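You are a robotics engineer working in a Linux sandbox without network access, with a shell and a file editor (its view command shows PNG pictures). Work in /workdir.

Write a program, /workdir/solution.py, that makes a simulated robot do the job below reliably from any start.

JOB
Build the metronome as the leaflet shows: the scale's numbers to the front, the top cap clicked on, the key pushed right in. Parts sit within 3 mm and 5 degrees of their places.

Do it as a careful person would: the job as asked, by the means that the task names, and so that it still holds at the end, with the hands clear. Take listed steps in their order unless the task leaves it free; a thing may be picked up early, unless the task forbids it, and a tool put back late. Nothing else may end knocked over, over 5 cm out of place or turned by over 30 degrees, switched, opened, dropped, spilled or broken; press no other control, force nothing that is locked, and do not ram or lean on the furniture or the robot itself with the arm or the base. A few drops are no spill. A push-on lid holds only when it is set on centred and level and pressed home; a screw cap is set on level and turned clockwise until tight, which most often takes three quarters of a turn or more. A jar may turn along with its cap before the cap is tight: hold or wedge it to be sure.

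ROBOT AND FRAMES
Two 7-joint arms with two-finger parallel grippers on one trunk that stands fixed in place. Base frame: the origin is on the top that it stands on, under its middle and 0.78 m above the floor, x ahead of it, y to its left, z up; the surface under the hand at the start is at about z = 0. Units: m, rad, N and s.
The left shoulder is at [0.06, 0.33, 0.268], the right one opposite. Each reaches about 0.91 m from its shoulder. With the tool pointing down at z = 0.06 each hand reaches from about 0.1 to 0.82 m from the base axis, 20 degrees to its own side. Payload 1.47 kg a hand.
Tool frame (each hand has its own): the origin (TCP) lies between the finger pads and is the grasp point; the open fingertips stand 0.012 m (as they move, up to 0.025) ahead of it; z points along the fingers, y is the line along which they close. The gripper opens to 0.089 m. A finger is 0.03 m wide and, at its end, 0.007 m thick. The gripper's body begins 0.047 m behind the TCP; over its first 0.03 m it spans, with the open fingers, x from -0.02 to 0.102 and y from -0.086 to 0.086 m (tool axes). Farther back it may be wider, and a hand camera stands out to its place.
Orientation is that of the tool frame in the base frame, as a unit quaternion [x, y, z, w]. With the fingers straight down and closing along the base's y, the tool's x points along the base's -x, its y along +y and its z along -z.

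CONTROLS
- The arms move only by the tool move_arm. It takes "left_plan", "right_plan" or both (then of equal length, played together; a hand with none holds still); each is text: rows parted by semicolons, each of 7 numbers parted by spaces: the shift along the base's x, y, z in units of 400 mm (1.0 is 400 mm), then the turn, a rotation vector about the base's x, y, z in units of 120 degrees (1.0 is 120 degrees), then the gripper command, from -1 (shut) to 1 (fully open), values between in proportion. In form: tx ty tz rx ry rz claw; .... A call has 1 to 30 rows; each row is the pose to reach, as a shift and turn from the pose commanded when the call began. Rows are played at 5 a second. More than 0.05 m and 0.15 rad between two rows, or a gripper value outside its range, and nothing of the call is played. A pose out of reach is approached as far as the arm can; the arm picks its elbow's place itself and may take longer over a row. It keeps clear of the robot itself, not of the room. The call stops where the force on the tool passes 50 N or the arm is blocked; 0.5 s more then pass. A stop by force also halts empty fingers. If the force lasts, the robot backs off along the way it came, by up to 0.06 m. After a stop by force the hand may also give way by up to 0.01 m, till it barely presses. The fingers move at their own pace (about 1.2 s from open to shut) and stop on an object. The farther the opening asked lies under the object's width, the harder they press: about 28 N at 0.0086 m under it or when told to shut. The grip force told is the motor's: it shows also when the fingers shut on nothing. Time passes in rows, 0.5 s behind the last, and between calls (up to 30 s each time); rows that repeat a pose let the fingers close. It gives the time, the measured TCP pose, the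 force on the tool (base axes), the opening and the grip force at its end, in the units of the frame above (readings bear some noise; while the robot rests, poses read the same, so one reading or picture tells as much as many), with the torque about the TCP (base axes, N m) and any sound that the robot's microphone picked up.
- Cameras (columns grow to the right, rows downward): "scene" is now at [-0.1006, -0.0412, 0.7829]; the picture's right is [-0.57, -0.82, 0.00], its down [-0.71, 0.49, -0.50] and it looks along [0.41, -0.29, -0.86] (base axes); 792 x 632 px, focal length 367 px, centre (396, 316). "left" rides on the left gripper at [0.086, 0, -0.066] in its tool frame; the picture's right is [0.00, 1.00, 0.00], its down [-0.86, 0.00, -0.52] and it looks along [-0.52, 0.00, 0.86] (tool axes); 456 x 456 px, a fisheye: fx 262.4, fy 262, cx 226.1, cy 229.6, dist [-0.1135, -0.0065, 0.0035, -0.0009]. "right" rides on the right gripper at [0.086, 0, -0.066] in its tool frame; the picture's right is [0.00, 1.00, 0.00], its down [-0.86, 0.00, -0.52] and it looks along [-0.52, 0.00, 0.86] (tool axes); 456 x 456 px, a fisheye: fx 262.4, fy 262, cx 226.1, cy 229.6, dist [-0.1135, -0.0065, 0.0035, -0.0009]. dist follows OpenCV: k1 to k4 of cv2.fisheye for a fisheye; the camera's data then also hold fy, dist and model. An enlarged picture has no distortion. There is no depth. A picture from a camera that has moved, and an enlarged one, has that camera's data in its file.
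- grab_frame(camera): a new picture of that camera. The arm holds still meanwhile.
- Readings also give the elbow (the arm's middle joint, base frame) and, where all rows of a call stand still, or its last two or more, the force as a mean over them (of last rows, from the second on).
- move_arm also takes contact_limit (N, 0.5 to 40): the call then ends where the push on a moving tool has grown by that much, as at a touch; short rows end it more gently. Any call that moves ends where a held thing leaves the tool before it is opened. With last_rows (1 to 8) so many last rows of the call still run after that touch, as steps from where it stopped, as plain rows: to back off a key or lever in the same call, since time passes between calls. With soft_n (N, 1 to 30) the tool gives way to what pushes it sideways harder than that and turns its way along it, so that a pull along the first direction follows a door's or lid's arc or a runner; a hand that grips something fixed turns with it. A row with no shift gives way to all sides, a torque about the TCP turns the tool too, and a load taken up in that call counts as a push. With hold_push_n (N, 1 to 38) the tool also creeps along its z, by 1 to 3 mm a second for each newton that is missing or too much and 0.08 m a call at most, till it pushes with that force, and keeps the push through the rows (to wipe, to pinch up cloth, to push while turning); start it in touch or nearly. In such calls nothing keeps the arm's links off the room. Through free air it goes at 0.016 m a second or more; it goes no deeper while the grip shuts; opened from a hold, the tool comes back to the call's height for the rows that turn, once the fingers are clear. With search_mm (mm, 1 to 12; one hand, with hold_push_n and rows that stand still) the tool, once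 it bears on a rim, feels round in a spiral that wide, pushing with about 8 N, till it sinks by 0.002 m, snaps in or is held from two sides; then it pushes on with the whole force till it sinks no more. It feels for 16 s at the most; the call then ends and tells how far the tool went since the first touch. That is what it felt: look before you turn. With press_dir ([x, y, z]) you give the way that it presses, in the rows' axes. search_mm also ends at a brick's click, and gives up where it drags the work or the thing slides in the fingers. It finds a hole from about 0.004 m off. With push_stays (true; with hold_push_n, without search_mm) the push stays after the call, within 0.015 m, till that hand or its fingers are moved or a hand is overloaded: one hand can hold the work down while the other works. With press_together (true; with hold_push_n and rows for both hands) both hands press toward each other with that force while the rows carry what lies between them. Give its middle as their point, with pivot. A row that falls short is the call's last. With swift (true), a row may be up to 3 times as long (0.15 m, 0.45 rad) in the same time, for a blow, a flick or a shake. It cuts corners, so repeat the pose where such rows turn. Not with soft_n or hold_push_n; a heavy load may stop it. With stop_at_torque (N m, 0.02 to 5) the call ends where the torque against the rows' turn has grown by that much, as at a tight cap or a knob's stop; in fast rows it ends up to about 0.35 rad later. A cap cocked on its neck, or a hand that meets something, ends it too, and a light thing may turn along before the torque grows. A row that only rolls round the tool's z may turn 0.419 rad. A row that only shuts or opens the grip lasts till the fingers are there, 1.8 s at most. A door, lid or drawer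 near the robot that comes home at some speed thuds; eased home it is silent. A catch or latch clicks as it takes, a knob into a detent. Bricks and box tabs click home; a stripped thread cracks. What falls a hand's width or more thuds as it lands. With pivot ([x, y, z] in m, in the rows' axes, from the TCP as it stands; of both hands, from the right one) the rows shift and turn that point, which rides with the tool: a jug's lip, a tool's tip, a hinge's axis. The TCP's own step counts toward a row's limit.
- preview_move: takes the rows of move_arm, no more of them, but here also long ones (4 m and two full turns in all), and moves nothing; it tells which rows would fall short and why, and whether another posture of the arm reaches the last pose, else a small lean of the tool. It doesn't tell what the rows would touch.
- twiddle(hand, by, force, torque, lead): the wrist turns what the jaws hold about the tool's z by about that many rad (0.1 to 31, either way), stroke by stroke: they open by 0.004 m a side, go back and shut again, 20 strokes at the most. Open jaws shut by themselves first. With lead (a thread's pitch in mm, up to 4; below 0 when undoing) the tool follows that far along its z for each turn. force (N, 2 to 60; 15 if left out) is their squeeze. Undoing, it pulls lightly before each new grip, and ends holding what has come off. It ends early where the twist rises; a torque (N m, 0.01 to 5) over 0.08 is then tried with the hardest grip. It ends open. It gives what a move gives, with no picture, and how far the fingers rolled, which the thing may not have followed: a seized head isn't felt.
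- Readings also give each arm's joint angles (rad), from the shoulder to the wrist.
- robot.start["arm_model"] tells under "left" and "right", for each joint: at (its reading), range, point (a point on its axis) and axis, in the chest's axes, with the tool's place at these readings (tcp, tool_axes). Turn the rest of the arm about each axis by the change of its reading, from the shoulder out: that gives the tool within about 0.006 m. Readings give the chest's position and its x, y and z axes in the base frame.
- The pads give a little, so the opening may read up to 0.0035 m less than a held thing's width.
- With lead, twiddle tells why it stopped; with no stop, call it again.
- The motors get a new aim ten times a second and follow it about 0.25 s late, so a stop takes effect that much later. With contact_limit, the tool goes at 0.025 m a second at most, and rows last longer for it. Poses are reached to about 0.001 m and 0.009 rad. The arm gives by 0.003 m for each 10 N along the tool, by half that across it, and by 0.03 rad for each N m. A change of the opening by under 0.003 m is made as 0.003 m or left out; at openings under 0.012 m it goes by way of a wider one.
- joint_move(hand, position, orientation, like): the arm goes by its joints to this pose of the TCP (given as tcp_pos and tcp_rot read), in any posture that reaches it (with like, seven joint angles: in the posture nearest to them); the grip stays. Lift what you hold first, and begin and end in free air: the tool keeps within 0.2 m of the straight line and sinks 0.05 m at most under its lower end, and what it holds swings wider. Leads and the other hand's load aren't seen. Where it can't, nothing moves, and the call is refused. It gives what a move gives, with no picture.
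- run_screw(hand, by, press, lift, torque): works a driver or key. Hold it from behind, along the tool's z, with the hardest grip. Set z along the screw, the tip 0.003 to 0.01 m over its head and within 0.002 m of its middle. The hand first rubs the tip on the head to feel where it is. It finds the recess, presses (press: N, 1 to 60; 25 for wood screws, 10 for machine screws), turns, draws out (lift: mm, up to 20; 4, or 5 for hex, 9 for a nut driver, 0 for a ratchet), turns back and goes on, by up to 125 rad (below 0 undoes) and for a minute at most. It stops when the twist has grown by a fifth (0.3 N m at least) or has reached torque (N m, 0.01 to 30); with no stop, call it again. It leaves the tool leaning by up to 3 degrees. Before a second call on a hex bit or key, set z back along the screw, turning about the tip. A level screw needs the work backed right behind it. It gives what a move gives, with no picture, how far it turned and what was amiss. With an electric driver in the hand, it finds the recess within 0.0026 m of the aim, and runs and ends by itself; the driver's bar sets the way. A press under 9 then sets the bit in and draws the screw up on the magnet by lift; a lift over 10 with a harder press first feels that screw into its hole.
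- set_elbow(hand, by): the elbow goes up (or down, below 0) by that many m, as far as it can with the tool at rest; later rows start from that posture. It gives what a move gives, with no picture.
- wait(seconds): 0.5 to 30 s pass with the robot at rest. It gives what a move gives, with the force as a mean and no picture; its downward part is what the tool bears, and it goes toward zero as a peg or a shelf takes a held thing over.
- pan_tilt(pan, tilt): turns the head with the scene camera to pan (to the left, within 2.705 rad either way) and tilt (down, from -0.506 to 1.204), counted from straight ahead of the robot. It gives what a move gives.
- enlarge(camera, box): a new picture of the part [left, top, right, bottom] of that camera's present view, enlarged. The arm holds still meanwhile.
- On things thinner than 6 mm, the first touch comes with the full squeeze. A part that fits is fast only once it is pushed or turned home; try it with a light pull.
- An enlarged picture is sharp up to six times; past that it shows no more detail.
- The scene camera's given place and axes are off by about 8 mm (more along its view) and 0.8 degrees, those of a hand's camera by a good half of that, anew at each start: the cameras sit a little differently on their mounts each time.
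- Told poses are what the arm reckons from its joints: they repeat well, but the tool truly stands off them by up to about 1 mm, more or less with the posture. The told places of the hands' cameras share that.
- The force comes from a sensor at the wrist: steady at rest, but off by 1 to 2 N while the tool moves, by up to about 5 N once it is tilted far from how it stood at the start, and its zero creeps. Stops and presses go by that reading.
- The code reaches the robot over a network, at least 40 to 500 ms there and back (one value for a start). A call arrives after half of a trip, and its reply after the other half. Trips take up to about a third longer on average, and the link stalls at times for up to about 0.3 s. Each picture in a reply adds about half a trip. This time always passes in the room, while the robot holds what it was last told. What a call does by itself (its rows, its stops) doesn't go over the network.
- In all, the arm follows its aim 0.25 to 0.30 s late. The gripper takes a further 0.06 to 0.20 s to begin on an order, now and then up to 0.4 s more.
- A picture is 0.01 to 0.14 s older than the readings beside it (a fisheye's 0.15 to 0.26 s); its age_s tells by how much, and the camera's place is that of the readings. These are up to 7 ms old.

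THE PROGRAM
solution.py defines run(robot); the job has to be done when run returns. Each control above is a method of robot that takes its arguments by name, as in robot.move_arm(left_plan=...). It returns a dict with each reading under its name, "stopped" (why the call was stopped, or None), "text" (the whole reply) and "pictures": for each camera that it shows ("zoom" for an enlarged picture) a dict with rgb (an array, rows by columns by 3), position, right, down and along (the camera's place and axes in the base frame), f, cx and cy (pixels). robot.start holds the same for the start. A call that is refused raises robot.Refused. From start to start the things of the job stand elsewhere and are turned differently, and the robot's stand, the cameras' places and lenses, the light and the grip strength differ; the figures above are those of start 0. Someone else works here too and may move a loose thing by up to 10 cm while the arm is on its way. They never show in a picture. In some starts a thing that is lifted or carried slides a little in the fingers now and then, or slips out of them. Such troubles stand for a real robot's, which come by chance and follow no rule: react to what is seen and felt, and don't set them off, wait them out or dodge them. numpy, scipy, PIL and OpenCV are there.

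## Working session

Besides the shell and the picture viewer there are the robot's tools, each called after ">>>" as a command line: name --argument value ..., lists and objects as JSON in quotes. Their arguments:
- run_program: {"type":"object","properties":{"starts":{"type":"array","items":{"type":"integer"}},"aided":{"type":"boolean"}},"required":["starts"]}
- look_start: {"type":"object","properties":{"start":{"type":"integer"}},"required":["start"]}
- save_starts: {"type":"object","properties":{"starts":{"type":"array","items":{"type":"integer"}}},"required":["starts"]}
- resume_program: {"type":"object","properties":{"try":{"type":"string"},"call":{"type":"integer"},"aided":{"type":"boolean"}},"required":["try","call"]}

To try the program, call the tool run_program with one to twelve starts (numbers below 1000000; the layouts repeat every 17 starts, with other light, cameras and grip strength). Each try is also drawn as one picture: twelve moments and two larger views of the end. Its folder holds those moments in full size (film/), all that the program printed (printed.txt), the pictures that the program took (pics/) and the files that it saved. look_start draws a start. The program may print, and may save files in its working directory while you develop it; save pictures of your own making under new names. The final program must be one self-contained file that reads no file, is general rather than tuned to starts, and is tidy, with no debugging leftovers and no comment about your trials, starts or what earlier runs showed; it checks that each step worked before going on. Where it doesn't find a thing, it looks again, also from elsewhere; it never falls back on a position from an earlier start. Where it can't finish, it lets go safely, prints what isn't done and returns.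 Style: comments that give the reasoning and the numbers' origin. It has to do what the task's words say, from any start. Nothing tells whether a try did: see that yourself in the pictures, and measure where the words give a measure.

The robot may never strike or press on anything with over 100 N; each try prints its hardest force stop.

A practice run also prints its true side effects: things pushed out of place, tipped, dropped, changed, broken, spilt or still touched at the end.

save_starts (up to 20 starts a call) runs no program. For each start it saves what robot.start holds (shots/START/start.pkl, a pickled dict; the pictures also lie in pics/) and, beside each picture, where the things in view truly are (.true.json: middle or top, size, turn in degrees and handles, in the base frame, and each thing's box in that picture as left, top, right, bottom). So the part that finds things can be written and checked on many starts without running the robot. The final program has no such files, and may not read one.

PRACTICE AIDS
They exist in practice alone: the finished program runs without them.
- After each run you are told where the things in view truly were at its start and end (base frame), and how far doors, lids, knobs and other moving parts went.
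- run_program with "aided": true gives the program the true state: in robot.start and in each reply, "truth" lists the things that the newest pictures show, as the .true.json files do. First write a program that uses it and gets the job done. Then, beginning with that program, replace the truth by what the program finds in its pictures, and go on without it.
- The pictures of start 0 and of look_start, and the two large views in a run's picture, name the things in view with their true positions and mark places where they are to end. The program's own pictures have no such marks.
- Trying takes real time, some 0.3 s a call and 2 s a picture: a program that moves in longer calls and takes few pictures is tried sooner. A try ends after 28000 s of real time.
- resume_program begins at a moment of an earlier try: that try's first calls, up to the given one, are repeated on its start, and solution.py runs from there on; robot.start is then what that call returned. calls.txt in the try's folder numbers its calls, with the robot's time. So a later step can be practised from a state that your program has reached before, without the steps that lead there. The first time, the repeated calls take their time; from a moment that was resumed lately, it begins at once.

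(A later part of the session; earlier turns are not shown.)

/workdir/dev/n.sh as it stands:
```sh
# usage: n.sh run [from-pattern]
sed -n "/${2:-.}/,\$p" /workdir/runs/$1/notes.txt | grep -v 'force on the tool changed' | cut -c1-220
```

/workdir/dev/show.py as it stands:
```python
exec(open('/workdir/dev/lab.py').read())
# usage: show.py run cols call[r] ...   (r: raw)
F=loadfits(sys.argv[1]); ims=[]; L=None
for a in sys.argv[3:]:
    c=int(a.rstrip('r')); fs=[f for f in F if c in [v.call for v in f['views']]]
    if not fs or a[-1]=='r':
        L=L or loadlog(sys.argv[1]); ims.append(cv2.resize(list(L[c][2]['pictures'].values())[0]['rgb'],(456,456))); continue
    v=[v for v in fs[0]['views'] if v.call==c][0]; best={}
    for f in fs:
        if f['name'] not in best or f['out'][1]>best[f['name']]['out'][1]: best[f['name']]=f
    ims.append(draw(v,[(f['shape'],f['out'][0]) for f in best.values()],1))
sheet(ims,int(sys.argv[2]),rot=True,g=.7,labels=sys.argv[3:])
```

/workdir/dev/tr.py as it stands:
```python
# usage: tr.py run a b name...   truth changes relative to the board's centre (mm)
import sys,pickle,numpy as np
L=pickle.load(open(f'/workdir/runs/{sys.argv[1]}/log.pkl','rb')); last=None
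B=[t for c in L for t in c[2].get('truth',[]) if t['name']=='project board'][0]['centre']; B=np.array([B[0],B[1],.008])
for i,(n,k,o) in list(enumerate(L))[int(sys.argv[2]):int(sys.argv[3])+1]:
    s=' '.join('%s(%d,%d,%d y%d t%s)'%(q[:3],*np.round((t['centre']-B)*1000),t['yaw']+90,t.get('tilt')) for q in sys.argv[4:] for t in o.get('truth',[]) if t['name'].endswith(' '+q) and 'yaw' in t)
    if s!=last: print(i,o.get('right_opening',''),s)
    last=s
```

```bash
cd /workdir && for s in 0 11; do echo == $s; sh dev/n.sh 023_start$s '== rod' | sed '/find/,$d' ; done; for s in 2 5 14 16; do echo == $s; sh dev/n.sh 023_start$s '== rod' | grep -E 'held rod|left 2[0-9]\.|check rod|check weight|window|== rod|aim';  done; python dev/tr.py 023_start11 74 125 movement rod | cut -c1-80
```

```text
== 0
93 == rod 0 False False
95 see rod [0.7 0.6 -0.0 0.1 -0.0 0.0] 0.66
98 see rod [0.2 -0.2 0.0 0.2 -0.4 -0.0] 0.62
101 SLID
101 held rod [-27.3 1.2 -13.7 0.7 10.1 -0.2] 0.57 0.57
104 held rod [1.5 -0.9 0.7 -0.2 -0.4 0.0] 0.55 0.52
104 base movement [-0.4 -0.3 -0.0 0.0 -0.0 -0.1] 0.69
106 left 8.66 force [0.3 0.0 1.5] at [0.1 0.4 8.7 -0.2 -0.1 0.2]
114 press 8.9:3 8.4:6 8.2:7 8.2:8 8.3:9 8.2:5 8.3:3 8.4:1 force [0.1 0.3 1.5] False [0.1 0.3 8.4 -0.3 -0.2 0.2]
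119 held rod [0.5 -0.4 -0.3 -0.2 -0.1 0.0] 0.56 0.54
119 base movement [-0.7 -0.4 -0.0 0.0 -0.0 0.9] 0.69
121 left 34.17 force [-0.4 0.4 0.9] at [1.4 -0.9 34.2 -0.3 -0.3 -0.2]
126 held rod [-4.5 0.5 0.7 0.4 1.3 -0.1] 0.56 0.52
126 base movement [0.3 -0.1 -0.0 0.0 -0.0 0.2] 0.69
128 left 25.86 force [-0.1 0.1 1.0] at [0.5 0.4 25.9 -0.1 0.1 0.0]
129 search force [0.1 -0.2 5.0] at [-0.9 0.1 25.3 -0.2 -0.3 -0.4]
134 held rod [1.7 -0.4 0.8 -0.2 -0.7 0.1] 0.53 0.47
134 base movement [-0.3 -0.2 0.0 0.0 -0.0 0.1] 0.77
136 left 26.73 force [0.0 0.4 0.6] at [1.0 -0.6 26.7 -0.2 -0.1 -0.4]
137 search force [0.5 1.0 4.9] at [0.3 -2.4 26.1 -0.1 -0.3 -1.2]
139 TROUBLE the rod does not go in
141 held rod [0.3 -0.7 -0.1 -0.3 -0.1 0.0] 0.51 0.52
143 set down [0.6 -0.0 -8.3 -0.2 -0.3 0.0]
== 11
74 == rod 0 False False
76 see rod [0.2 -0.5 -0.0 -0.6 -0.4 -0.0] 0.59
79 see rod [0.5 0.1 -0.0 0.1 -0.1 0.0] 0.72
82 SLID
82 held rod [-6.4 -0.3 -18.9 -0.3 4.1 0.0] 0.48 0.48
85 held rod [0.7 0.3 -0.7 0.1 -0.1 0.0] 0.54 0.60
85 base movement [0.1 0.6 -0.0 -0.0 -0.0 0.1] 0.72
87 left 29.66 force [-0.2 -0.2 0.6] at [0.7 0.1 29.7 0.1 -0.0 -0.1]
92 held rod [-0.8 0.5 -1.3 0.2 0.5 -0.0] 0.60 0.62
92 base movement [0.2 -0.1 -0.0 -0.0 -0.0 0.1] 0.75
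94 left 25.72 force [0.0 0.0 0.7] at [0.4 0.6 25.7 0.3 -0.1 -0.2]
95 search force [-0.1 0.2 4.3] at [-0.6 -0.3 24.7 0.1 -0.5 -1.0]
100 held rod [0.6 -0.1 0.3 -0.1 -0.2 0.0] 0.62 0.62
100 base movement [-0.2 -0.3 0.0 -0.0 -0.0 0.0] 0.75
102 left 24.77 force [0.1 0.0 0.8] at [1.1 0.4 24.8 -0.0 -0.1 0.0]
103 search force [-0.4 0.1 4.2] at [-1.1 0.5 23.6 0.1 -0.4 -1.1]
110 press 23.6:8 23.6:8 23.5:9 23.5:9 23.4:4 23.4:3 23.4:1 force [0.4 0.2 0.9] False [-2.8 0.6 23.4 0.1 -0.1 -0.1]
115 held rod [1.2 0.3 -0.0 0.1 -0.3 -0.0] 0.63 0.62
115 base movement [0.3 0.2 0.0 -0.0 -0.0 -0.1] 0.75
117 left 23.83 force [0.0 -0.2 0.4] at [0.2 -0.7 23.8 -0.2 0.1 0.1]
125 press 23.8:3 23.9:6 23.9:8 23.9:8 23.9:10 23.9:6 23.9:3 23.9:0 force [0.3 -0.2 0.3] False [-0.0 -0.5 23.9 -0.1 -0.1 0.1]
127 TROUBLE the rod does not go in
129 held rod [1.2 -0.4 0.2 -0.2 -0.6 0.0] 0.54 0.55
133 set down [-1.7 -2.9 29.0 0.0 0.1 -0.3]
== 2
95 == rod 0 False False
103 held rod [-1.7 -0.7 -0.3 -0.1 0.8 -0.1] 0.54 0.59
106 held rod [0.3 -0.2 0.1 -0.1 -0.0 -0.0] 0.69 0.59
108 left 25.37 force [-0.2 0.2 0.1] at [0.6 0.6 25.4 0.3 0.0 0.0]
123 check rod [-0.1 0.4 0.1 2.1 -0.2 0.0] 0.53
207 check rod [0.2 -0.0 0.0 0.7 1.4 0.0] 0.47
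207 check weight [-0.1 0.1 0.1 0.3 -1.6 0.0] 0.53
325 window weight [-17.2 -2.6 119.0 0.2 0.1 -0.0] 0.33
325 window rod [-19.5 1.3 30.0 -2.6 2.3 -0.0] 0.23
== 5
104 == rod 1 False False
112 held rod [-3.7 -0.4 -14.4 -0.0 2.0 -0.1] 0.59 0.59
115 held rod [1.1 -0.1 -0.1 -0.1 -0.5 0.0] 0.71 0.67
132 check rod [0.6 -0.4 0.0 1.1 0.4 0.0] 0.48
184 check rod [0.7 -0.2 0.0 1.6 0.6 0.0] 0.55
184 check weight [-1.1 0.8 0.0 -0.6 -0.7 -0.0] 0.54
334 window weight [-19.6 -2.4 119.0 0.3 -0.2 -0.0] 0.30
334 window rod [-19.6 0.1 30.0 1.7 0.9 -0.0] 0.19
== 14
86 == rod 0 False False
94 held rod [-1.5 1.1 0.2 0.4 0.4 0.0] 0.47 0.51
97 held rod [0.5 0.1 -0.1 0.0 -0.2 0.0] 0.54 0.50
114 check rod [-0.5 0.1 0.0 1.3 0.1 0.0] 0.59
147 check rod [0.4 -0.3 0.0 1.3 0.6 0.0] 0.49
147 check weight [-0.1 0.2 0.0 -0.3 -0.7 0.0] 0.53
269 window weight [-17.6 -1.8 119.1 0.1 0.1 0.0] 0.26
269 window rod [-21.1 0.8 30.0 -0.5 -0.8 0.0] 0.21
== 16
80 == rod 1 False False
88 held rod [-1.1 0.9 0.3 0.3 0.4 0.1] 0.58 0.56
91 held rod [0.1 -0.1 -0.4 -0.0 -0.1 -0.0] 0.70 0.62
108 check rod [-0.1 -0.2 -0.0 1.7 -0.3 0.0] 0.55
141 check rod [0.4 -0.2 -0.0 0.4 0.6 0.0] 0.59
141 check weight [0.0 0.4 0.0 0.6 -0.7 0.0] 0.53
274 window weight [-17.3 -0.4 119.0 0.3 0.0 0.0] 0.21
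274 window rod [-20.2 0.1 30.0 -2.6 -0.3 0.0] 0.20
74  mov(-2,0,36 y0 t0) rod(43,207,78 y0 t2)
81 0.0043 mov(-2,0,36 y0 t0) rod(43,208,109 y1 t2)
83 0.0043 mov(-2,0,36 y0 t0) rod(-18,22,139 y-14 t3)
86 0.0043 mov(-2,0,36 y0 t0) rod(-19,0,138 y-14 t3)
87 0.0043 mov(-2,0,36 y0 t0) rod(-19,0,133 y-14 t3)
88 0.0043 mov(-2,0,36 y0 t0) rod(-19,0,138 y-14 t3)
90 0.0043 mov(-2,0,36 y0 t0) rod(-19,22,143 y-14 t3)
93 0.0043 mov(-2,0,36 y0 t0) rod(-18,0,143 y-14 t4)
94 0.0043 mov(-2,0,36 y0 t0) rod(-18,0,133 y-14 t3)
95 0.0043 mov(-1,0,36 y0 t0) rod(-19,0,133 y-13 t4)
96 0.0043 mov(-1,0,36 y0 t0) rod(-20,0,135 y-12 t4)
97 0.0043 mov(-1,0,36 y0 t0) rod(-18,0,143 y-12 t4)
98 0.0043 mov(-1,0,36 y0 t0) rod(-18,22,144 y-12 t4)
99  mov(-1,0,36 y0 t0) rod(-18,21,144 y-12 t4)
101 0.0043 mov(-1,0,36 y0 t0) rod(-18,0,144 y-12 t4)
102 0.0043 mov(-1,0,36 y0 t0) rod(-17,0,133 y-12 t4)
103 0.0043 mov(-1,0,36 y0 t0) rod(-19,0,133 y-13 t5)
104 0.0043 mov(-1,0,36 y0 t0) rod(-19,1,133 y-12 t5)
108 0.0043 mov(-1,0,36 y0 t0) rod(-19,0,133 y-12 t5)
109 0.0043 mov(-1,0,36 y0 t0) rod(-20,1,133 y-12 t5)
111 0.0043 mov(-1,0,36 y0 t0) rod(-20,1,138 y-12 t5)
112 0.0043 mov(-1,0,36 y0 t0) rod(-18,0,145 y-12 t5)
113 0.0043 mov(-1,0,36 y0 t0) rod(-17,22,145 y-12 t5)
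116 0.0043 mov(-1,0,36 y0 t0) rod(-17,0,145 y-12 t5)
117 0.0043 mov(-1,0,36 y0 t0) rod(-17,0,133 y-12 t5)
119 0.0043 mov(-1,0,36 y0 t0) rod(-17,0,133 y-12 t4)
120 0.0043 mov(-1,0,36 y0 t0) rod(-17,0,133 y-12 t5)
124 0.0043 mov(-1,0,36 y0 t0) rod(-17,0,133 y-13 t5)
```

```bash
cd /workdir && python dev/show.py 023_start11 2 82 91 92 115
```

```text
(no output)
```

View /tmp/m.png

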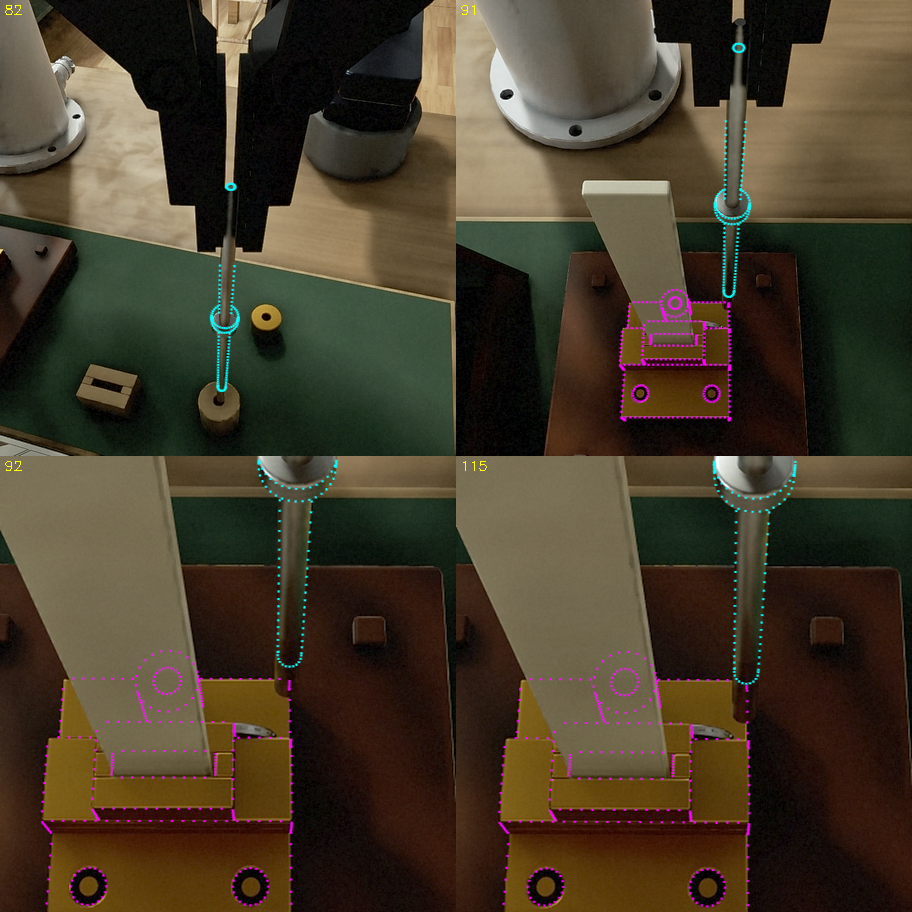

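```bash
cd /workdir && sh dev/build.sh && wc -l src/*.py && cat src/a_geom.py src/b_arm.py
```

```text
   98 src/a_geom.py
  123 src/b_arm.py
  103 src/c_shape.py
  242 src/d_parts.py
  238 src/e_vision.py
   54 src/f_camera.py
  275 src/g_bench.py
  189 src/h_eyes.py
  267 src/j_job.py
 1589 total
"""Builds the metronome in the leaflet's order with the right arm.

Every part is described by its edges. The hand camera is first calibrated on
the plinth; after that a part is found by fitting its edges to pictures, is
looked at again in the fingers, and is steered onto its seat by what one and
the same picture shows of both. It is lowered under a force limit, and its
place is measured once more after the hand has let go.

Poses are 4 x 4 matrices in the base frame; units are m, rad and N.
"""
from functools import lru_cache

import cv2
import numpy as np
from scipy.optimize import least_squares
from scipy.spatial import ConvexHull
from scipy.spatial.transform import Rotation

MM = 0.001
DEG = np.pi / 180
inv = np.linalg.inv
norm = np.linalg.norm


class Trouble(Exception):
    """A step did not go as it should; it may be tried again."""


# ------------------------------------------------------------------ geometry

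def shift(x=0.0, y=0.0, z=0.0):
    pose = np.eye(4)
    pose[:3, 3] = x, y, z
    return pose


def turn(x=0.0, y=0.0, z=0.0):
    """The pose that turns by the rotation vector (x, y, z)."""
    pose = np.eye(4)
    pose[:3, :3] = cv2.Rodrigues(np.array([x, y, z], float))[0]
    return pose


def nudge(six):
    """The pose for three shifts and three turns."""
    pose = turn(*six[3:])
    pose[:3, 3] = six[:3]
    return pose


def place_of(pose):
    return pose[:3, 3].copy()


def turn_of(pose):
    return Rotation.from_matrix(pose[:3, :3]).as_rotvec()


def moved_to(pose, place):
    pose = pose.copy()
    pose[:3, 3] = place
    return pose


def at_height(pose, z):
    return moved_to(pose, (pose[0, 3], pose[1, 3], z))


def apply(pose, points):
    return np.asarray(points) @ pose[:3, :3].T + pose[:3, 3]


def unit(vectors):
    return vectors / np.maximum(norm(vectors, axis=-1, keepdims=True), 1e-12)


def wrap(angle, period=2 * np.pi, middle=0.0):
    """The angle, changed by whole periods to lie nearest to middle."""
    return (angle - middle + period / 2) % period - period / 2 + middle


def yaw_of(pose):
    """Heading of the x axis, read off the y axis, which a lean leaves level."""
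    side = np.sign(pose[2, 2])
    return np.arctan2(-side * pose[0, 1], side * pose[1, 1])


def tilt_of(pose):
    return np.arccos(np.clip(pose[2, 2], -1, 1))


def hand_pose(place, yaw, lean=0.0):
    """Fingers down, with the camera on the side that yaw points to.

    A lean above zero tips the fingers toward the camera's side, so that the
    camera looks more steeply down.
    """
    return shift(*place) @ turn(z=yaw) @ turn(x=np.pi) @ turn(y=lean)


# ----------------------------------------------------------------------- arm

FULL_OPENING = 0.089
ROW_SHIFT, ROW_TURN = 0.4, 120 * DEG        # the units of a row


def finger_reach(opening):
    """How far the fingertips stand ahead of the TCP at this opening.

    The fingers swing on 55 mm links, which stand straight at an opening of
    18 mm: that gives the stated 12 mm when open and 25 mm at the most.
    """
    return np.sqrt(0.055 ** 2 - (opening / 2 - 0.009) ** 2) - 0.030


def rows_between(start, goal, step=0.035, swing=0.0):
    """Evenly spaced poses up to goal. swing tells about how far the yaw changes."""
    swing = wrap(yaw_of(goal) - yaw_of(start), middle=swing)
    tip = turn_of(inv(turn(z=swing) @ start) @ goal)
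    way = place_of(goal) - place_of(start)
    # A row may turn by 0.15 rad at the most.
    count = int(np.ceil(max(norm(way) / step, (abs(swing) + norm(tip)) / 0.14, 1)))
    return [moved_to(turn(z=swing * share) @ start @ turn(*tip * share),
                     place_of(start) + way * share)
            for share in np.arange(1, count + 1) / count]


class Arm:
    """One arm: turns absolute poses into rows and keeps the last readings."""

    def __init__(self, robot, side):
        self.robot, self.side = robot, side
        self.model = robot.start["arm_model"][side]
        self.heard = ""
        self.read(robot.start)
        self.aim = self.pose
        self.asked = FULL_OPENING

    def read(self, reply):
        self.reply = reply
        self.heard += reply.get("heard") or ""
        self.pose = shift(*reply[self.side + "_tcp_pos"])
        self.pose[:3, :3] = Rotation.from_quat(reply[self.side + "_tcp_rot"]).as_matrix()
        self.force = np.array(reply[self.side + "_force"])
        self.opening = reply[self.side + "_opening"]
        self.joints = np.array(reply[self.side + "_joint angles"])

    def wound_yaw(self):
        """The hand's yaw, counted on past a half turn as the wrist is wound.

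        With the last joint at zero the camera faces away from the shoulder.
        """
        outward = place_of(self.pose) - self.model["point"][0]
        middle = np.arctan2(outward[1], outward[0]) + self.model["axis"][6][2] * self.joints[6]
        return wrap(yaw_of(self.aim), middle=middle)

    def play(self, poses, **options):
        """Plays the poses as rows. Returns why they stopped, or None."""
        poses = list(poses)
        while poses:
            rows, last = [], None
            while poses and len(rows) < 30:
                spin = turn_of(poses[0] @ inv(self.aim))
                if norm(spin) > 2.9:        # a rotation vector flips at a half turn
                    break
                last = poses.pop(0)
                step = place_of(last) - place_of(self.aim)
                row = [*step / ROW_SHIFT, *spin / ROW_TURN, 2 * self.asked / FULL_OPENING - 1]
                rows.append(" ".join("%.6f" % number for number in row))
            try:
                self.read(self.robot.move_arm(**{self.side + "_plan": "; ".join(rows)}, **options))
            except self.robot.Refused as refusal:
                return "refused: %s" % refusal
            # Well past the stated accuracy and the arm's give under the present force.
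            slack = 5 * MM + 0.6 * MM * norm(self.force)
            short = ("out of reach" in self.reply["text"]
                     or norm(place_of(last) - place_of(self.pose)) > slack)
            if "lies on the row's line" in (self.reply["stopped"] or ""):
                way = unit(place_of(last) - place_of(self.aim))
                self.aim = shift(*way * (way @ (place_of(self.pose) - place_of(last)))) @ last
                return self.reply["stopped"]
            if self.reply["stopped"] or short:
                self.aim = self.pose
                return self.reply["stopped"] or "fell short"
            self.aim = last
        return None

    def move(self, goal, step=0.035, rest=0, **options):
        """Goes straight to goal and stays there for rest rows."""
        return self.play(rows_between(self.aim, goal, step) + [goal] * rest, **options)

    def trim(self):
        """In free air, takes the aim half way to the measured pose.

        Rows count from the robot's own aim, which a stop changes by an untold mm or two.
        """
        off = inv(self.aim) @ self.pose
        self.aim = self.aim @ nudge(np.r_[place_of(off), turn_of(off)] / 2)

    def flipped(self):
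        """Whether the upper arm has rolled over on passing upright, which leaves its joints near their ends."""
        return self.joints[1] > 0 and abs(self.joints[2]) > np.pi / 2

    def flip_back(self):
        """Takes up the posture of the start again, with the tool where it is."""
        try:
            self.read(self.robot.joint_move(
                hand=self.side, position=self.reply[self.side + "_tcp_pos"],
                orientation=self.reply[self.side + "_tcp_rot"],
                like=[*self.robot.start[self.side + "_joint angles"][:6], self.joints[6]]))
        except self.robot.Refused as refusal:
            print("The arm keeps its posture: %s" % refusal)
        self.aim = self.pose

    def set_opening(self, opening):
        """Sets the opening that the next rows ask for."""
        self.asked = min(opening, FULL_OPENING)

    def grip(self, opening):
        self.set_opening(opening)
        return self.play([self.aim] * 3)
```

```bash
cd /workdir && cat src/c_shape.py src/d_parts.py
```

```text
# -------------------------------------------------------------------- shapes

def rectangle(xs, ys, z):
    return [(xs[0], ys[0], z), (xs[1], ys[0], z), (xs[1], ys[1], z), (xs[0], ys[1], z)]


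class Shape:
    """A thing's edges, as points with tangents, and the solids that hide them.

    It is built in mm and kept in m.
    """

    def __init__(self, spacing=2.0):
        self.spacing = spacing
        self.edges, self.barrels, self.solids, self.bounds = [], [], [], []
        self.corners = np.zeros((0, 3))

    def line(self, start, end):
        start, end = np.array(start, float), np.array(end, float)
        # A long edge errs as a whole, so it must not outweigh the short ones by much.
        count = int(np.clip(norm(end - start) / self.spacing, 8, 22))
        points = np.linspace(start, end, count + 2)[1:-1]
        self.edges.append(np.c_[points * MM, np.tile(unit(end - start), (len(points), 1))])
        return self

    def loop(self, corners):
        for index, corner in enumerate(corners):
            self.line(corners[index - 1], corner)
        return self

    def circle(self, centre, radius, axis):
        first = unit(np.cross(axis, np.roll(axis, 1)))
        angles = np.linspace(0, 2 * np.pi, max(int(7 * radius / self.spacing), 20), endpoint=False)
        spokes = np.outer(np.cos(angles), first) + np.outer(np.sin(angles), np.cross(axis, first))
        return np.c_[(centre + radius * spokes) * MM, np.cross(axis, spokes)]

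    def ring(self, centre, radius):
        self.edges.append(self.circle(centre, radius, (0, 0, 1)))
        return self

    def solid(self, corners):
        corners = np.array(corners) * MM
        self.corners = np.vstack([self.corners, corners])
        self.bounds.append((corners.min(axis=0), corners.max(axis=0)))
        self.solids.append(np.unique(ConvexHull(corners).equations.round(7), axis=0))
        return self

    def frustum(self, foot, top, with_foot=False):
        for low, high in zip(foot, top):
            self.line(low, high)
        if with_foot:
            self.loop(foot)
        return self.loop(top).solid(foot + top)

    def block(self, xs, ys, zs, with_foot=False):
        return self.frustum(rectangle(xs, ys, zs[0]), rectangle(xs, ys, zs[1]), with_foot)

    def screen(self, xs, ys, zs):
        """A block that only hides."""
        return self.solid(rectangle(xs, ys, zs[0]) + rectangle(xs, ys, zs[1]))

    def barrel(self, start, end, radius):
        """A cylinder; its two outlines depend on where it is seen from."""
        axis = self.line(start, end).edges.pop()
        self.barrels.append((axis, radius * MM))
        rims = [self.circle(centre, radius, axis[0, 3:])[:, :3] for centre in (start, end)]
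        return self.solid(np.vstack(rims) / MM)

    def hides(self, points, eye):
        """Which points a solid hides from the eye (both in the shape's frame)."""
        hidden = np.zeros(len(points), bool)
        for planes in self.solids:
            # The solid is shrunk a little, so that it does not hide its own edges.
            outside = points @ planes[:, :3].T + planes[:, 3] + 0.15 * MM
            rate = (eye - points) @ planes[:, :3].T + 1e-12
            crossing = -outside / rate
            enter = np.where(rate < 0, crossing, 0).max(axis=1)
            leave = np.where(rate > 0, crossing, 1).min(axis=1)
            hidden |= np.maximum(enter, 0) < np.minimum(leave, 1)
        return hidden

    def outline(self, eye):
        """The edge points that the eye sees, each with its tangent."""
        edges = list(self.edges)
        for axis, radius in self.barrels:
            aside = np.c_[radius * unit(np.cross(axis[:, 3:], eye - axis[:, :3])), 0 * axis[:, 3:]]
            edges += [axis + aside, axis - aside]
        edges = np.vstack(edges)
        return edges[~self.hides(edges[:, :3], eye)]

    def points(self):
        edges = self.edges + [axis for axis, _ in self.barrels]
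        return np.vstack([self.corners] + [edge[:, :3] for edge in edges])

    def gap(self, points, enough):
        """How far the nearest of the points is from the shape, up to enough."""
        for planes, (low, high) in zip(self.solids, self.bounds):
            near = points[((points > low - enough) & (points < high + enough)).all(axis=1)]
            if len(near):
                enough = min(enough, (planes[:, :3] @ near.T + planes[:, 3:]).max(axis=0).min())
        return enough


# The kit's measures, in mm, come from calibrated close-ups of the parts. Each
# part's frame has its origin under its middle (the key's on its axis) and is
# turned as in the finished metronome: x to the back, y to the left, z up. The
# board's frame is the plinth's, on top of the mat.

def plinth_shape():
    shape = Shape(3.0).block((-59.8, 59.8), (-59.8, 59.8), (0.5, 15.9), with_foot=True)
    for y in (-1, 1):
        shape.ring((14, 16 * y, 30), 1.7).barrel((14, 16 * y, 16), (14, 16 * y, 28), 3)
        for x in (-1, 1):
            shape.loop(rectangle((39 * x, 45 * x), (39 * y, 45 * y), 21))
            shape.screen((39 * x, 45 * x), (39 * y, 45 * y), (16, 21))
    for x in (-83.5, 83.5):                 # the mat's borders beside the plinth
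        shape.line((x, -110, 0), (x, 110, 0))
    return shape


def movement_shape():
    shape = Shape().block((-26, 26), (-24, 24), (0, 13.9))
    shape.block((-10, 6), (-24, 24), (14, 27.9)).block((-10, 6), (-12.9, 12.9), (28, 39.9))
    shape.loop(rectangle((-4.5, 0.4), (-9.6, 9.6), 40))
    shape.ring((16, -16, 13.9), 3.5).ring((16, 16, 13.9), 3.5)
    shape.ring((-18, 0, 39.7), 6).ring((-18, 0, 39.7), 2.6)
    return shape.barrel((-18, 0, 14), (-18, 0, 39.5), 6)


def scale_shape():
    return Shape().block((-1.9, 1.9), (-8.9, 8.9), (0.1, 149.9), with_foot=True)


def rod_shape():
    shape = Shape(1.0).barrel((0, 0, 0), (0, 0, 85), 2.2).barrel((0, 0, 89), (0, 0, 153), 2.2)
    shape.barrel((0, 0, 85), (0, 0, 89), 5).ring((0, 0, 85.1), 5).ring((0, 0, 89), 5)
    return shape.ring((0, 0, 155), 1).ring((0, 0, 2), 2.2)


def weight_shape():
    shape = Shape().barrel((0, 0, 0), (0, 0, 16), 10.5)
    return shape.ring((0, 0, 16), 10.45).ring((0, 0, 15.9), 2.9).ring((0, 0, 0), 10.45)


def case_shape():
    foot, top = rectangle((-54, 54), (-54, 54), 0), rectangle((-37.3, 11.3), (-24, 24), 184)
    shape = Shape(4.0).frustum(foot, top, with_foot=True)
    shape.loop(rectangle((-31.3, 5.3), (-18.1, 18.1), 184))
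    shape.loop([(-50.8, 42.2, 36), (-50.8, -42.2, 36), (-38.1, -19.3, 176), (-38.1, 19.3, 176)])
    return shape.loop([(-11, -49.2, 30), (3, -49.2, 30), (3, -51.4, 16), (-11, -51.4, 16)])


def cap_shape():
    shape = Shape().block((-26, 26), (-25.7, 25.7), (3.6, 10.2), with_foot=True)
    shape.screen((-17, 17), (-17, 17), (0, 3.6))
    return shape.ring((0, 0, 24.5), 8.7).barrel((0, 0, 20), (0, 0, 24.5), 8.7)


def key_shape():
    shape = Shape().block((-1.8, 1.8), (-36, -19), (-11.8, 11.8), with_foot=True)
    return shape.barrel((0, -19, 0), (0, 34, 0), 2.5).line((-1, 36, 0), (1, 36, 0))


def fittings_shape():
    """What is fixed on the board besides the plinth: the parts' holders."""
    shape = Shape().screen((36, 58), (118.6, 150.6), (0, 20))
    shape.barrel((41, 204, 0), (41, 204, 31), 11)
    for x in (-54.3, -41.7):
        for y in (-295.5, -267.5):
            shape.screen((x - 3, x + 3), (y - 3, y + 3), (0, 15))
    return shape


def surroundings_shape():
    """Where the hand may not go, in the board's frame."""
    # The leaflet leans back from just behind the board.
    shape = Shape().solid(rectangle((90, 300), (-215, 215), -8) + rectangle((90, 300), (-215, 215), 48)
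                          + rectangle((280, 300), (-215, 215), 305))
    # Other gear stands behind the board, under a shelf.
    shape.screen((125, 500), (-700, 700), (-8, 125)).screen((235, 500), (-700, 700), (-8, 800))
    # A lamp's shade hangs over the board's left end.
    return shape.barrel((131, 320, 295), (131, 320, 460), 78)


def hand_shape(opening):
    """What the gripper hides of a picture, in the tool's frame."""
    shape = Shape().screen((-30, 30), (-70, 70), (-100, -43))
    half, tip = opening / 2 / MM, finger_reach(opening) / MM
    for side in (-1, 1):
        inner = side * (half - 0.8)
        shape.screen((-16, 16), (inner, side * (half + 8)), (tip - 20, tip + 1))
        shape.screen((-16, 16), (inner, side * (half + 14)), (tip - 45, tip - 6))
        shape.screen((-16, 16), (inner, side * (half + 40)), (-50, tip - 36))
    return shape


@lru_cache(maxsize=64)
def hand_skin(opening):
    """Points on the hand's surface, in the tool's frame, for keeping it clear."""
    half, tip = opening / 2 / MM, finger_reach(opening) / MM
    boxes = [((-26, 26), (-60, 60), (-80, -47), 7),         # body
             ((-37, 37), (-63, 63), (-150, -80), 8),
             ((-58, -33), (-18, 18), (-125, -75), 8),       # cable socket
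             ((70, 103), (-17, 17), (-86, -48), 7),         # camera
             ((37, 80), (-6, 6), (-120, -75), 8)]           # its bracket
    for side in (-1, 1):
        boxes += [((-15, 15), (side * half, side * (half + 7)), (tip - 10, tip), 4),
                  ((-15, 15), (side * half, side * (half + 12)), (tip - 36, tip - 10), 5),
                  ((-16, 16), (side * half, side * (half + 24)), (tip - 55, tip - 36), 7),
                  ((-16, 16), (side * half, side * (half + 43)), (-77, tip - 55), 7)]
    points = [[(42 * np.cos(angle), 42 * np.sin(angle), z)  # wrist
               for angle in np.arange(0, 360, 20) * DEG for z in range(-290, -150, 15)]]
    for *spans, spacing in boxes:
        axes = [np.linspace(a, b, int(np.ceil(abs(b - a) / spacing)) + 1) for a, b in spans]
        grid = np.stack(np.meshgrid(*axes), axis=-1).reshape(-1, 3)
        points.append(grid[(grid[:, :, None] == np.array(spans)).any(axis=(1, 2))])
    return np.vstack(points) * MM


class Grip:
    """A way to hold a part: the tool's pose in its frame, and the width there.

    The fingertips reach to the point tips, with their middle aside of it by
    slide along the tool's x. They open by spare more than the width, and enough
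    for a thin part to lean. Lengths in mm, angles in degrees.
    """

    def __init__(self, tips, width, yaw, lean, slide, spare):
        self.width, self.kind = width * MM, (tips, lean, slide)
        self.opening = max(width + spare, 22) * MM
        self.makeshift = spare < 8          # only for getting a part out of a tight spot
        self.pose = (hand_pose(np.array(tips) * MM, yaw * DEG, lean * DEG)
                     @ shift(x=slide * MM, z=-finger_reach(self.width)))


def grips_at(tips, width, yaws, leans=(0,), slides=(0,), spare=8):
    return [Grip(tips, width, yaw, lean, slide, spare)
            for lean in leans for slide in slides for yaw in yaws]


def spins(count):
    return [turn(z=2 * np.pi * index / count) for index in range(count)]


class Part:
    """One part of the kit and what is known of where it is. Lengths in mm.

    base: the part that it goes on; seat: its place in that part's frame.
    way, depth: the direction in which it goes in, and how far from the mouth.
    nose: its point that meets the mouth first; hovers: how far off it is lined up.
    grips: the ways to hold it, the surest first.
    play: how its pose may differ from the seat (three shifts, three turns).
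    twins: the turns that leave it looking the same.
    look_alikes: the yaws that only a close look tells apart.
    holder: its place on the board, if it comes in a holder.
    sides: the two yaws from which it is checked.
    """

    def __init__(self, name, shape, base=None, seat=(0, 0, 0), depth=0, grips=(),
                 hovers=((0, 0, 10),), way=(0, 0, -1), nose=(0, 0, 0),
                 play=(1.5, 1.5, 0.3, 0.2, 0.2, 1), twins=1, look_alikes=(0,), holder=None,
                 sides=(120, -120)):
        self.name, self.shape, self.base = name, shape, base
        self.seat = shift(*np.array(seat) * MM)
        self.way, self.depth = np.array(way), depth * MM
        self.nose, self.hovers = np.array(nose) * MM, np.array(hovers) * MM
        self.grips, self.play, self.twins, self.sides = grips, play, spins(twins), sides
        for index, grip in enumerate(grips):
            grip.rank = np.log1p(sum(other.kind != grip.kind for other in grips[:index]))
        self.look_alikes = [turn(z=yaw * DEG) for yaw in look_alikes]
        self.holder = holder and shift(*np.array(holder) * MM)
        self.middle = (shape.corners.min(axis=0) + shape.corners.max(axis=0)) / 2
        self.size = np.ptp(shape.corners, axis=0).max()
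        self.pose = None
        self.fitted, self.tries, self.presses = base is None, 0, 0

    def goal(self, short=0.0):
        """Its pose when it is that far short of its seat."""
        return self.base.pose @ self.seat @ shift(*-short * self.way)

    def corners(self):
        return apply(self.pose, self.shape.corners)

    def left_to_go(self):
        return (self.nose - apply(inv(self.goal()) @ self.pose, self.nose)) @ self.way

    def misfit(self, point):
        """How far the part is off its seat: the distance at a point of it, and the angle."""
        off = inv(self.goal()) @ self.pose
        return norm(apply(off, point) - point), min(norm(turn_of(off @ twin)) for twin in self.twins)

    def at_seat(self):
        """Whether it is past the mouth of its seat, so that it only needs pressing or setting right."""
        distance, angle = self.misfit(self.nose)
        return distance < np.clip(self.depth - 4 * MM, 3 * MM, 12 * MM) and angle < 10 * DEG

    def in_place(self):
        """The job's 3 mm and 5 degrees, less the error of measuring them."""
        distance, angle = self.misfit(self.nose if self.name == "rod" else self.middle)
        if self.name == "key":              # its hole holds it sideways
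            distance = self.left_to_go()
        return distance < 2.6 * MM and angle < 4.5 * DEG


def make_kit():
    """The parts in the leaflet's order."""
    plinth = Part("plinth", plinth_shape())
    movement = Part(
        "movement", movement_shape(), plinth, seat=(-2, 0, 16), depth=14, nose=(16, 0, 0),
        grips=grips_at((-2, 0, 9), 48, (0, 180), (-6, 6, -15, 15, -25, 25))
        + grips_at((-9, 0, 20), 30, (-90, 90), (0, -6, -12, 12))
        + grips_at((-2, 0, 31), 26, (0, 180), (0, -6, 6), (0, -7, 7))
        + grips_at((0, 0, 6), 52, (-90, 90), (0, -6, -12, 12), (0, -9, 9)))
    scale = Part(
        "scale", scale_shape(), movement, seat=(-2, 0, 28), depth=12, holder=(47, 134.5, 0),
        play=(1.5, 1.5, 0.3, 2, 2, 2), hovers=[(0, 0, 22)],
        grips=grips_at((0, 0, 112), 4, (-90, 90), spare=28) + grips_at((0, 0, 125), 18, (0,), slides=(9,)))
    rod = Part(
        "rod", rod_shape(), movement, seat=(-18, 0, 14), depth=26, holder=(41.5, 204.6, 0),
        play=(1.5, 1.5, 0.3, 2, 2, 0), twins=24, hovers=[(0, 22, 10)],
        grips=grips_at((0, 0, 114), 4.5, (0,), slides=(-7, -10)))
    weight = Part(
        "weight", weight_shape(), rod, seat=(0, 0, 89), depth=66, twins=24,
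        hovers=[(0, 80, 25), (0, 0, 25)],
        grips=grips_at((0, 0, 8), 21, (0,), (0, 8, 16), (-7,))
        + grips_at((0, 0, 10), 21, (0,), (0, -15, 15, -30, 30), (0, -7, 7))
        + grips_at((0, 0, 12.3), 21, (0,), spare=3.5))
    case = Part(
        "case", case_shape(), plinth, seat=(0, 0, 16), depth=178, play=(2, 2, 0.3, 0.2, 0.2, 2),
        grips=grips_at((-7, 0, 163), 55, (0, 180), (0, -10, 10)))
    cap = Part(
        "cap", cap_shape(), case, seat=(-13, 0, 181), depth=3, hovers=[(0, 0, 25)],
        twins=2, look_alikes=(0, 90),
        grips=grips_at((0, 0, 13), 18, range(-180, 180, 15))
        + grips_at((0, 0, 17), 18, range(-180, 180, 15), (-20, 20)))
    key = Part(
        "key", key_shape(), plinth, seat=(-4, -43, 38.5), depth=17, holder=(-48.6, -290.6, 14),
        way=(0, 1, 0), nose=(0, 36, 0), hovers=[(0, -40, 0)], play=(1.5, 3, 0.5, 1, 5, 2),
        sides=(-130, -70), grips=grips_at((0, -25, 1), 4, (90,), (45,)))
    return [plinth, movement, scale, rod, weight, case, cap, key]


BOARD_TOP = 8 * MM
```

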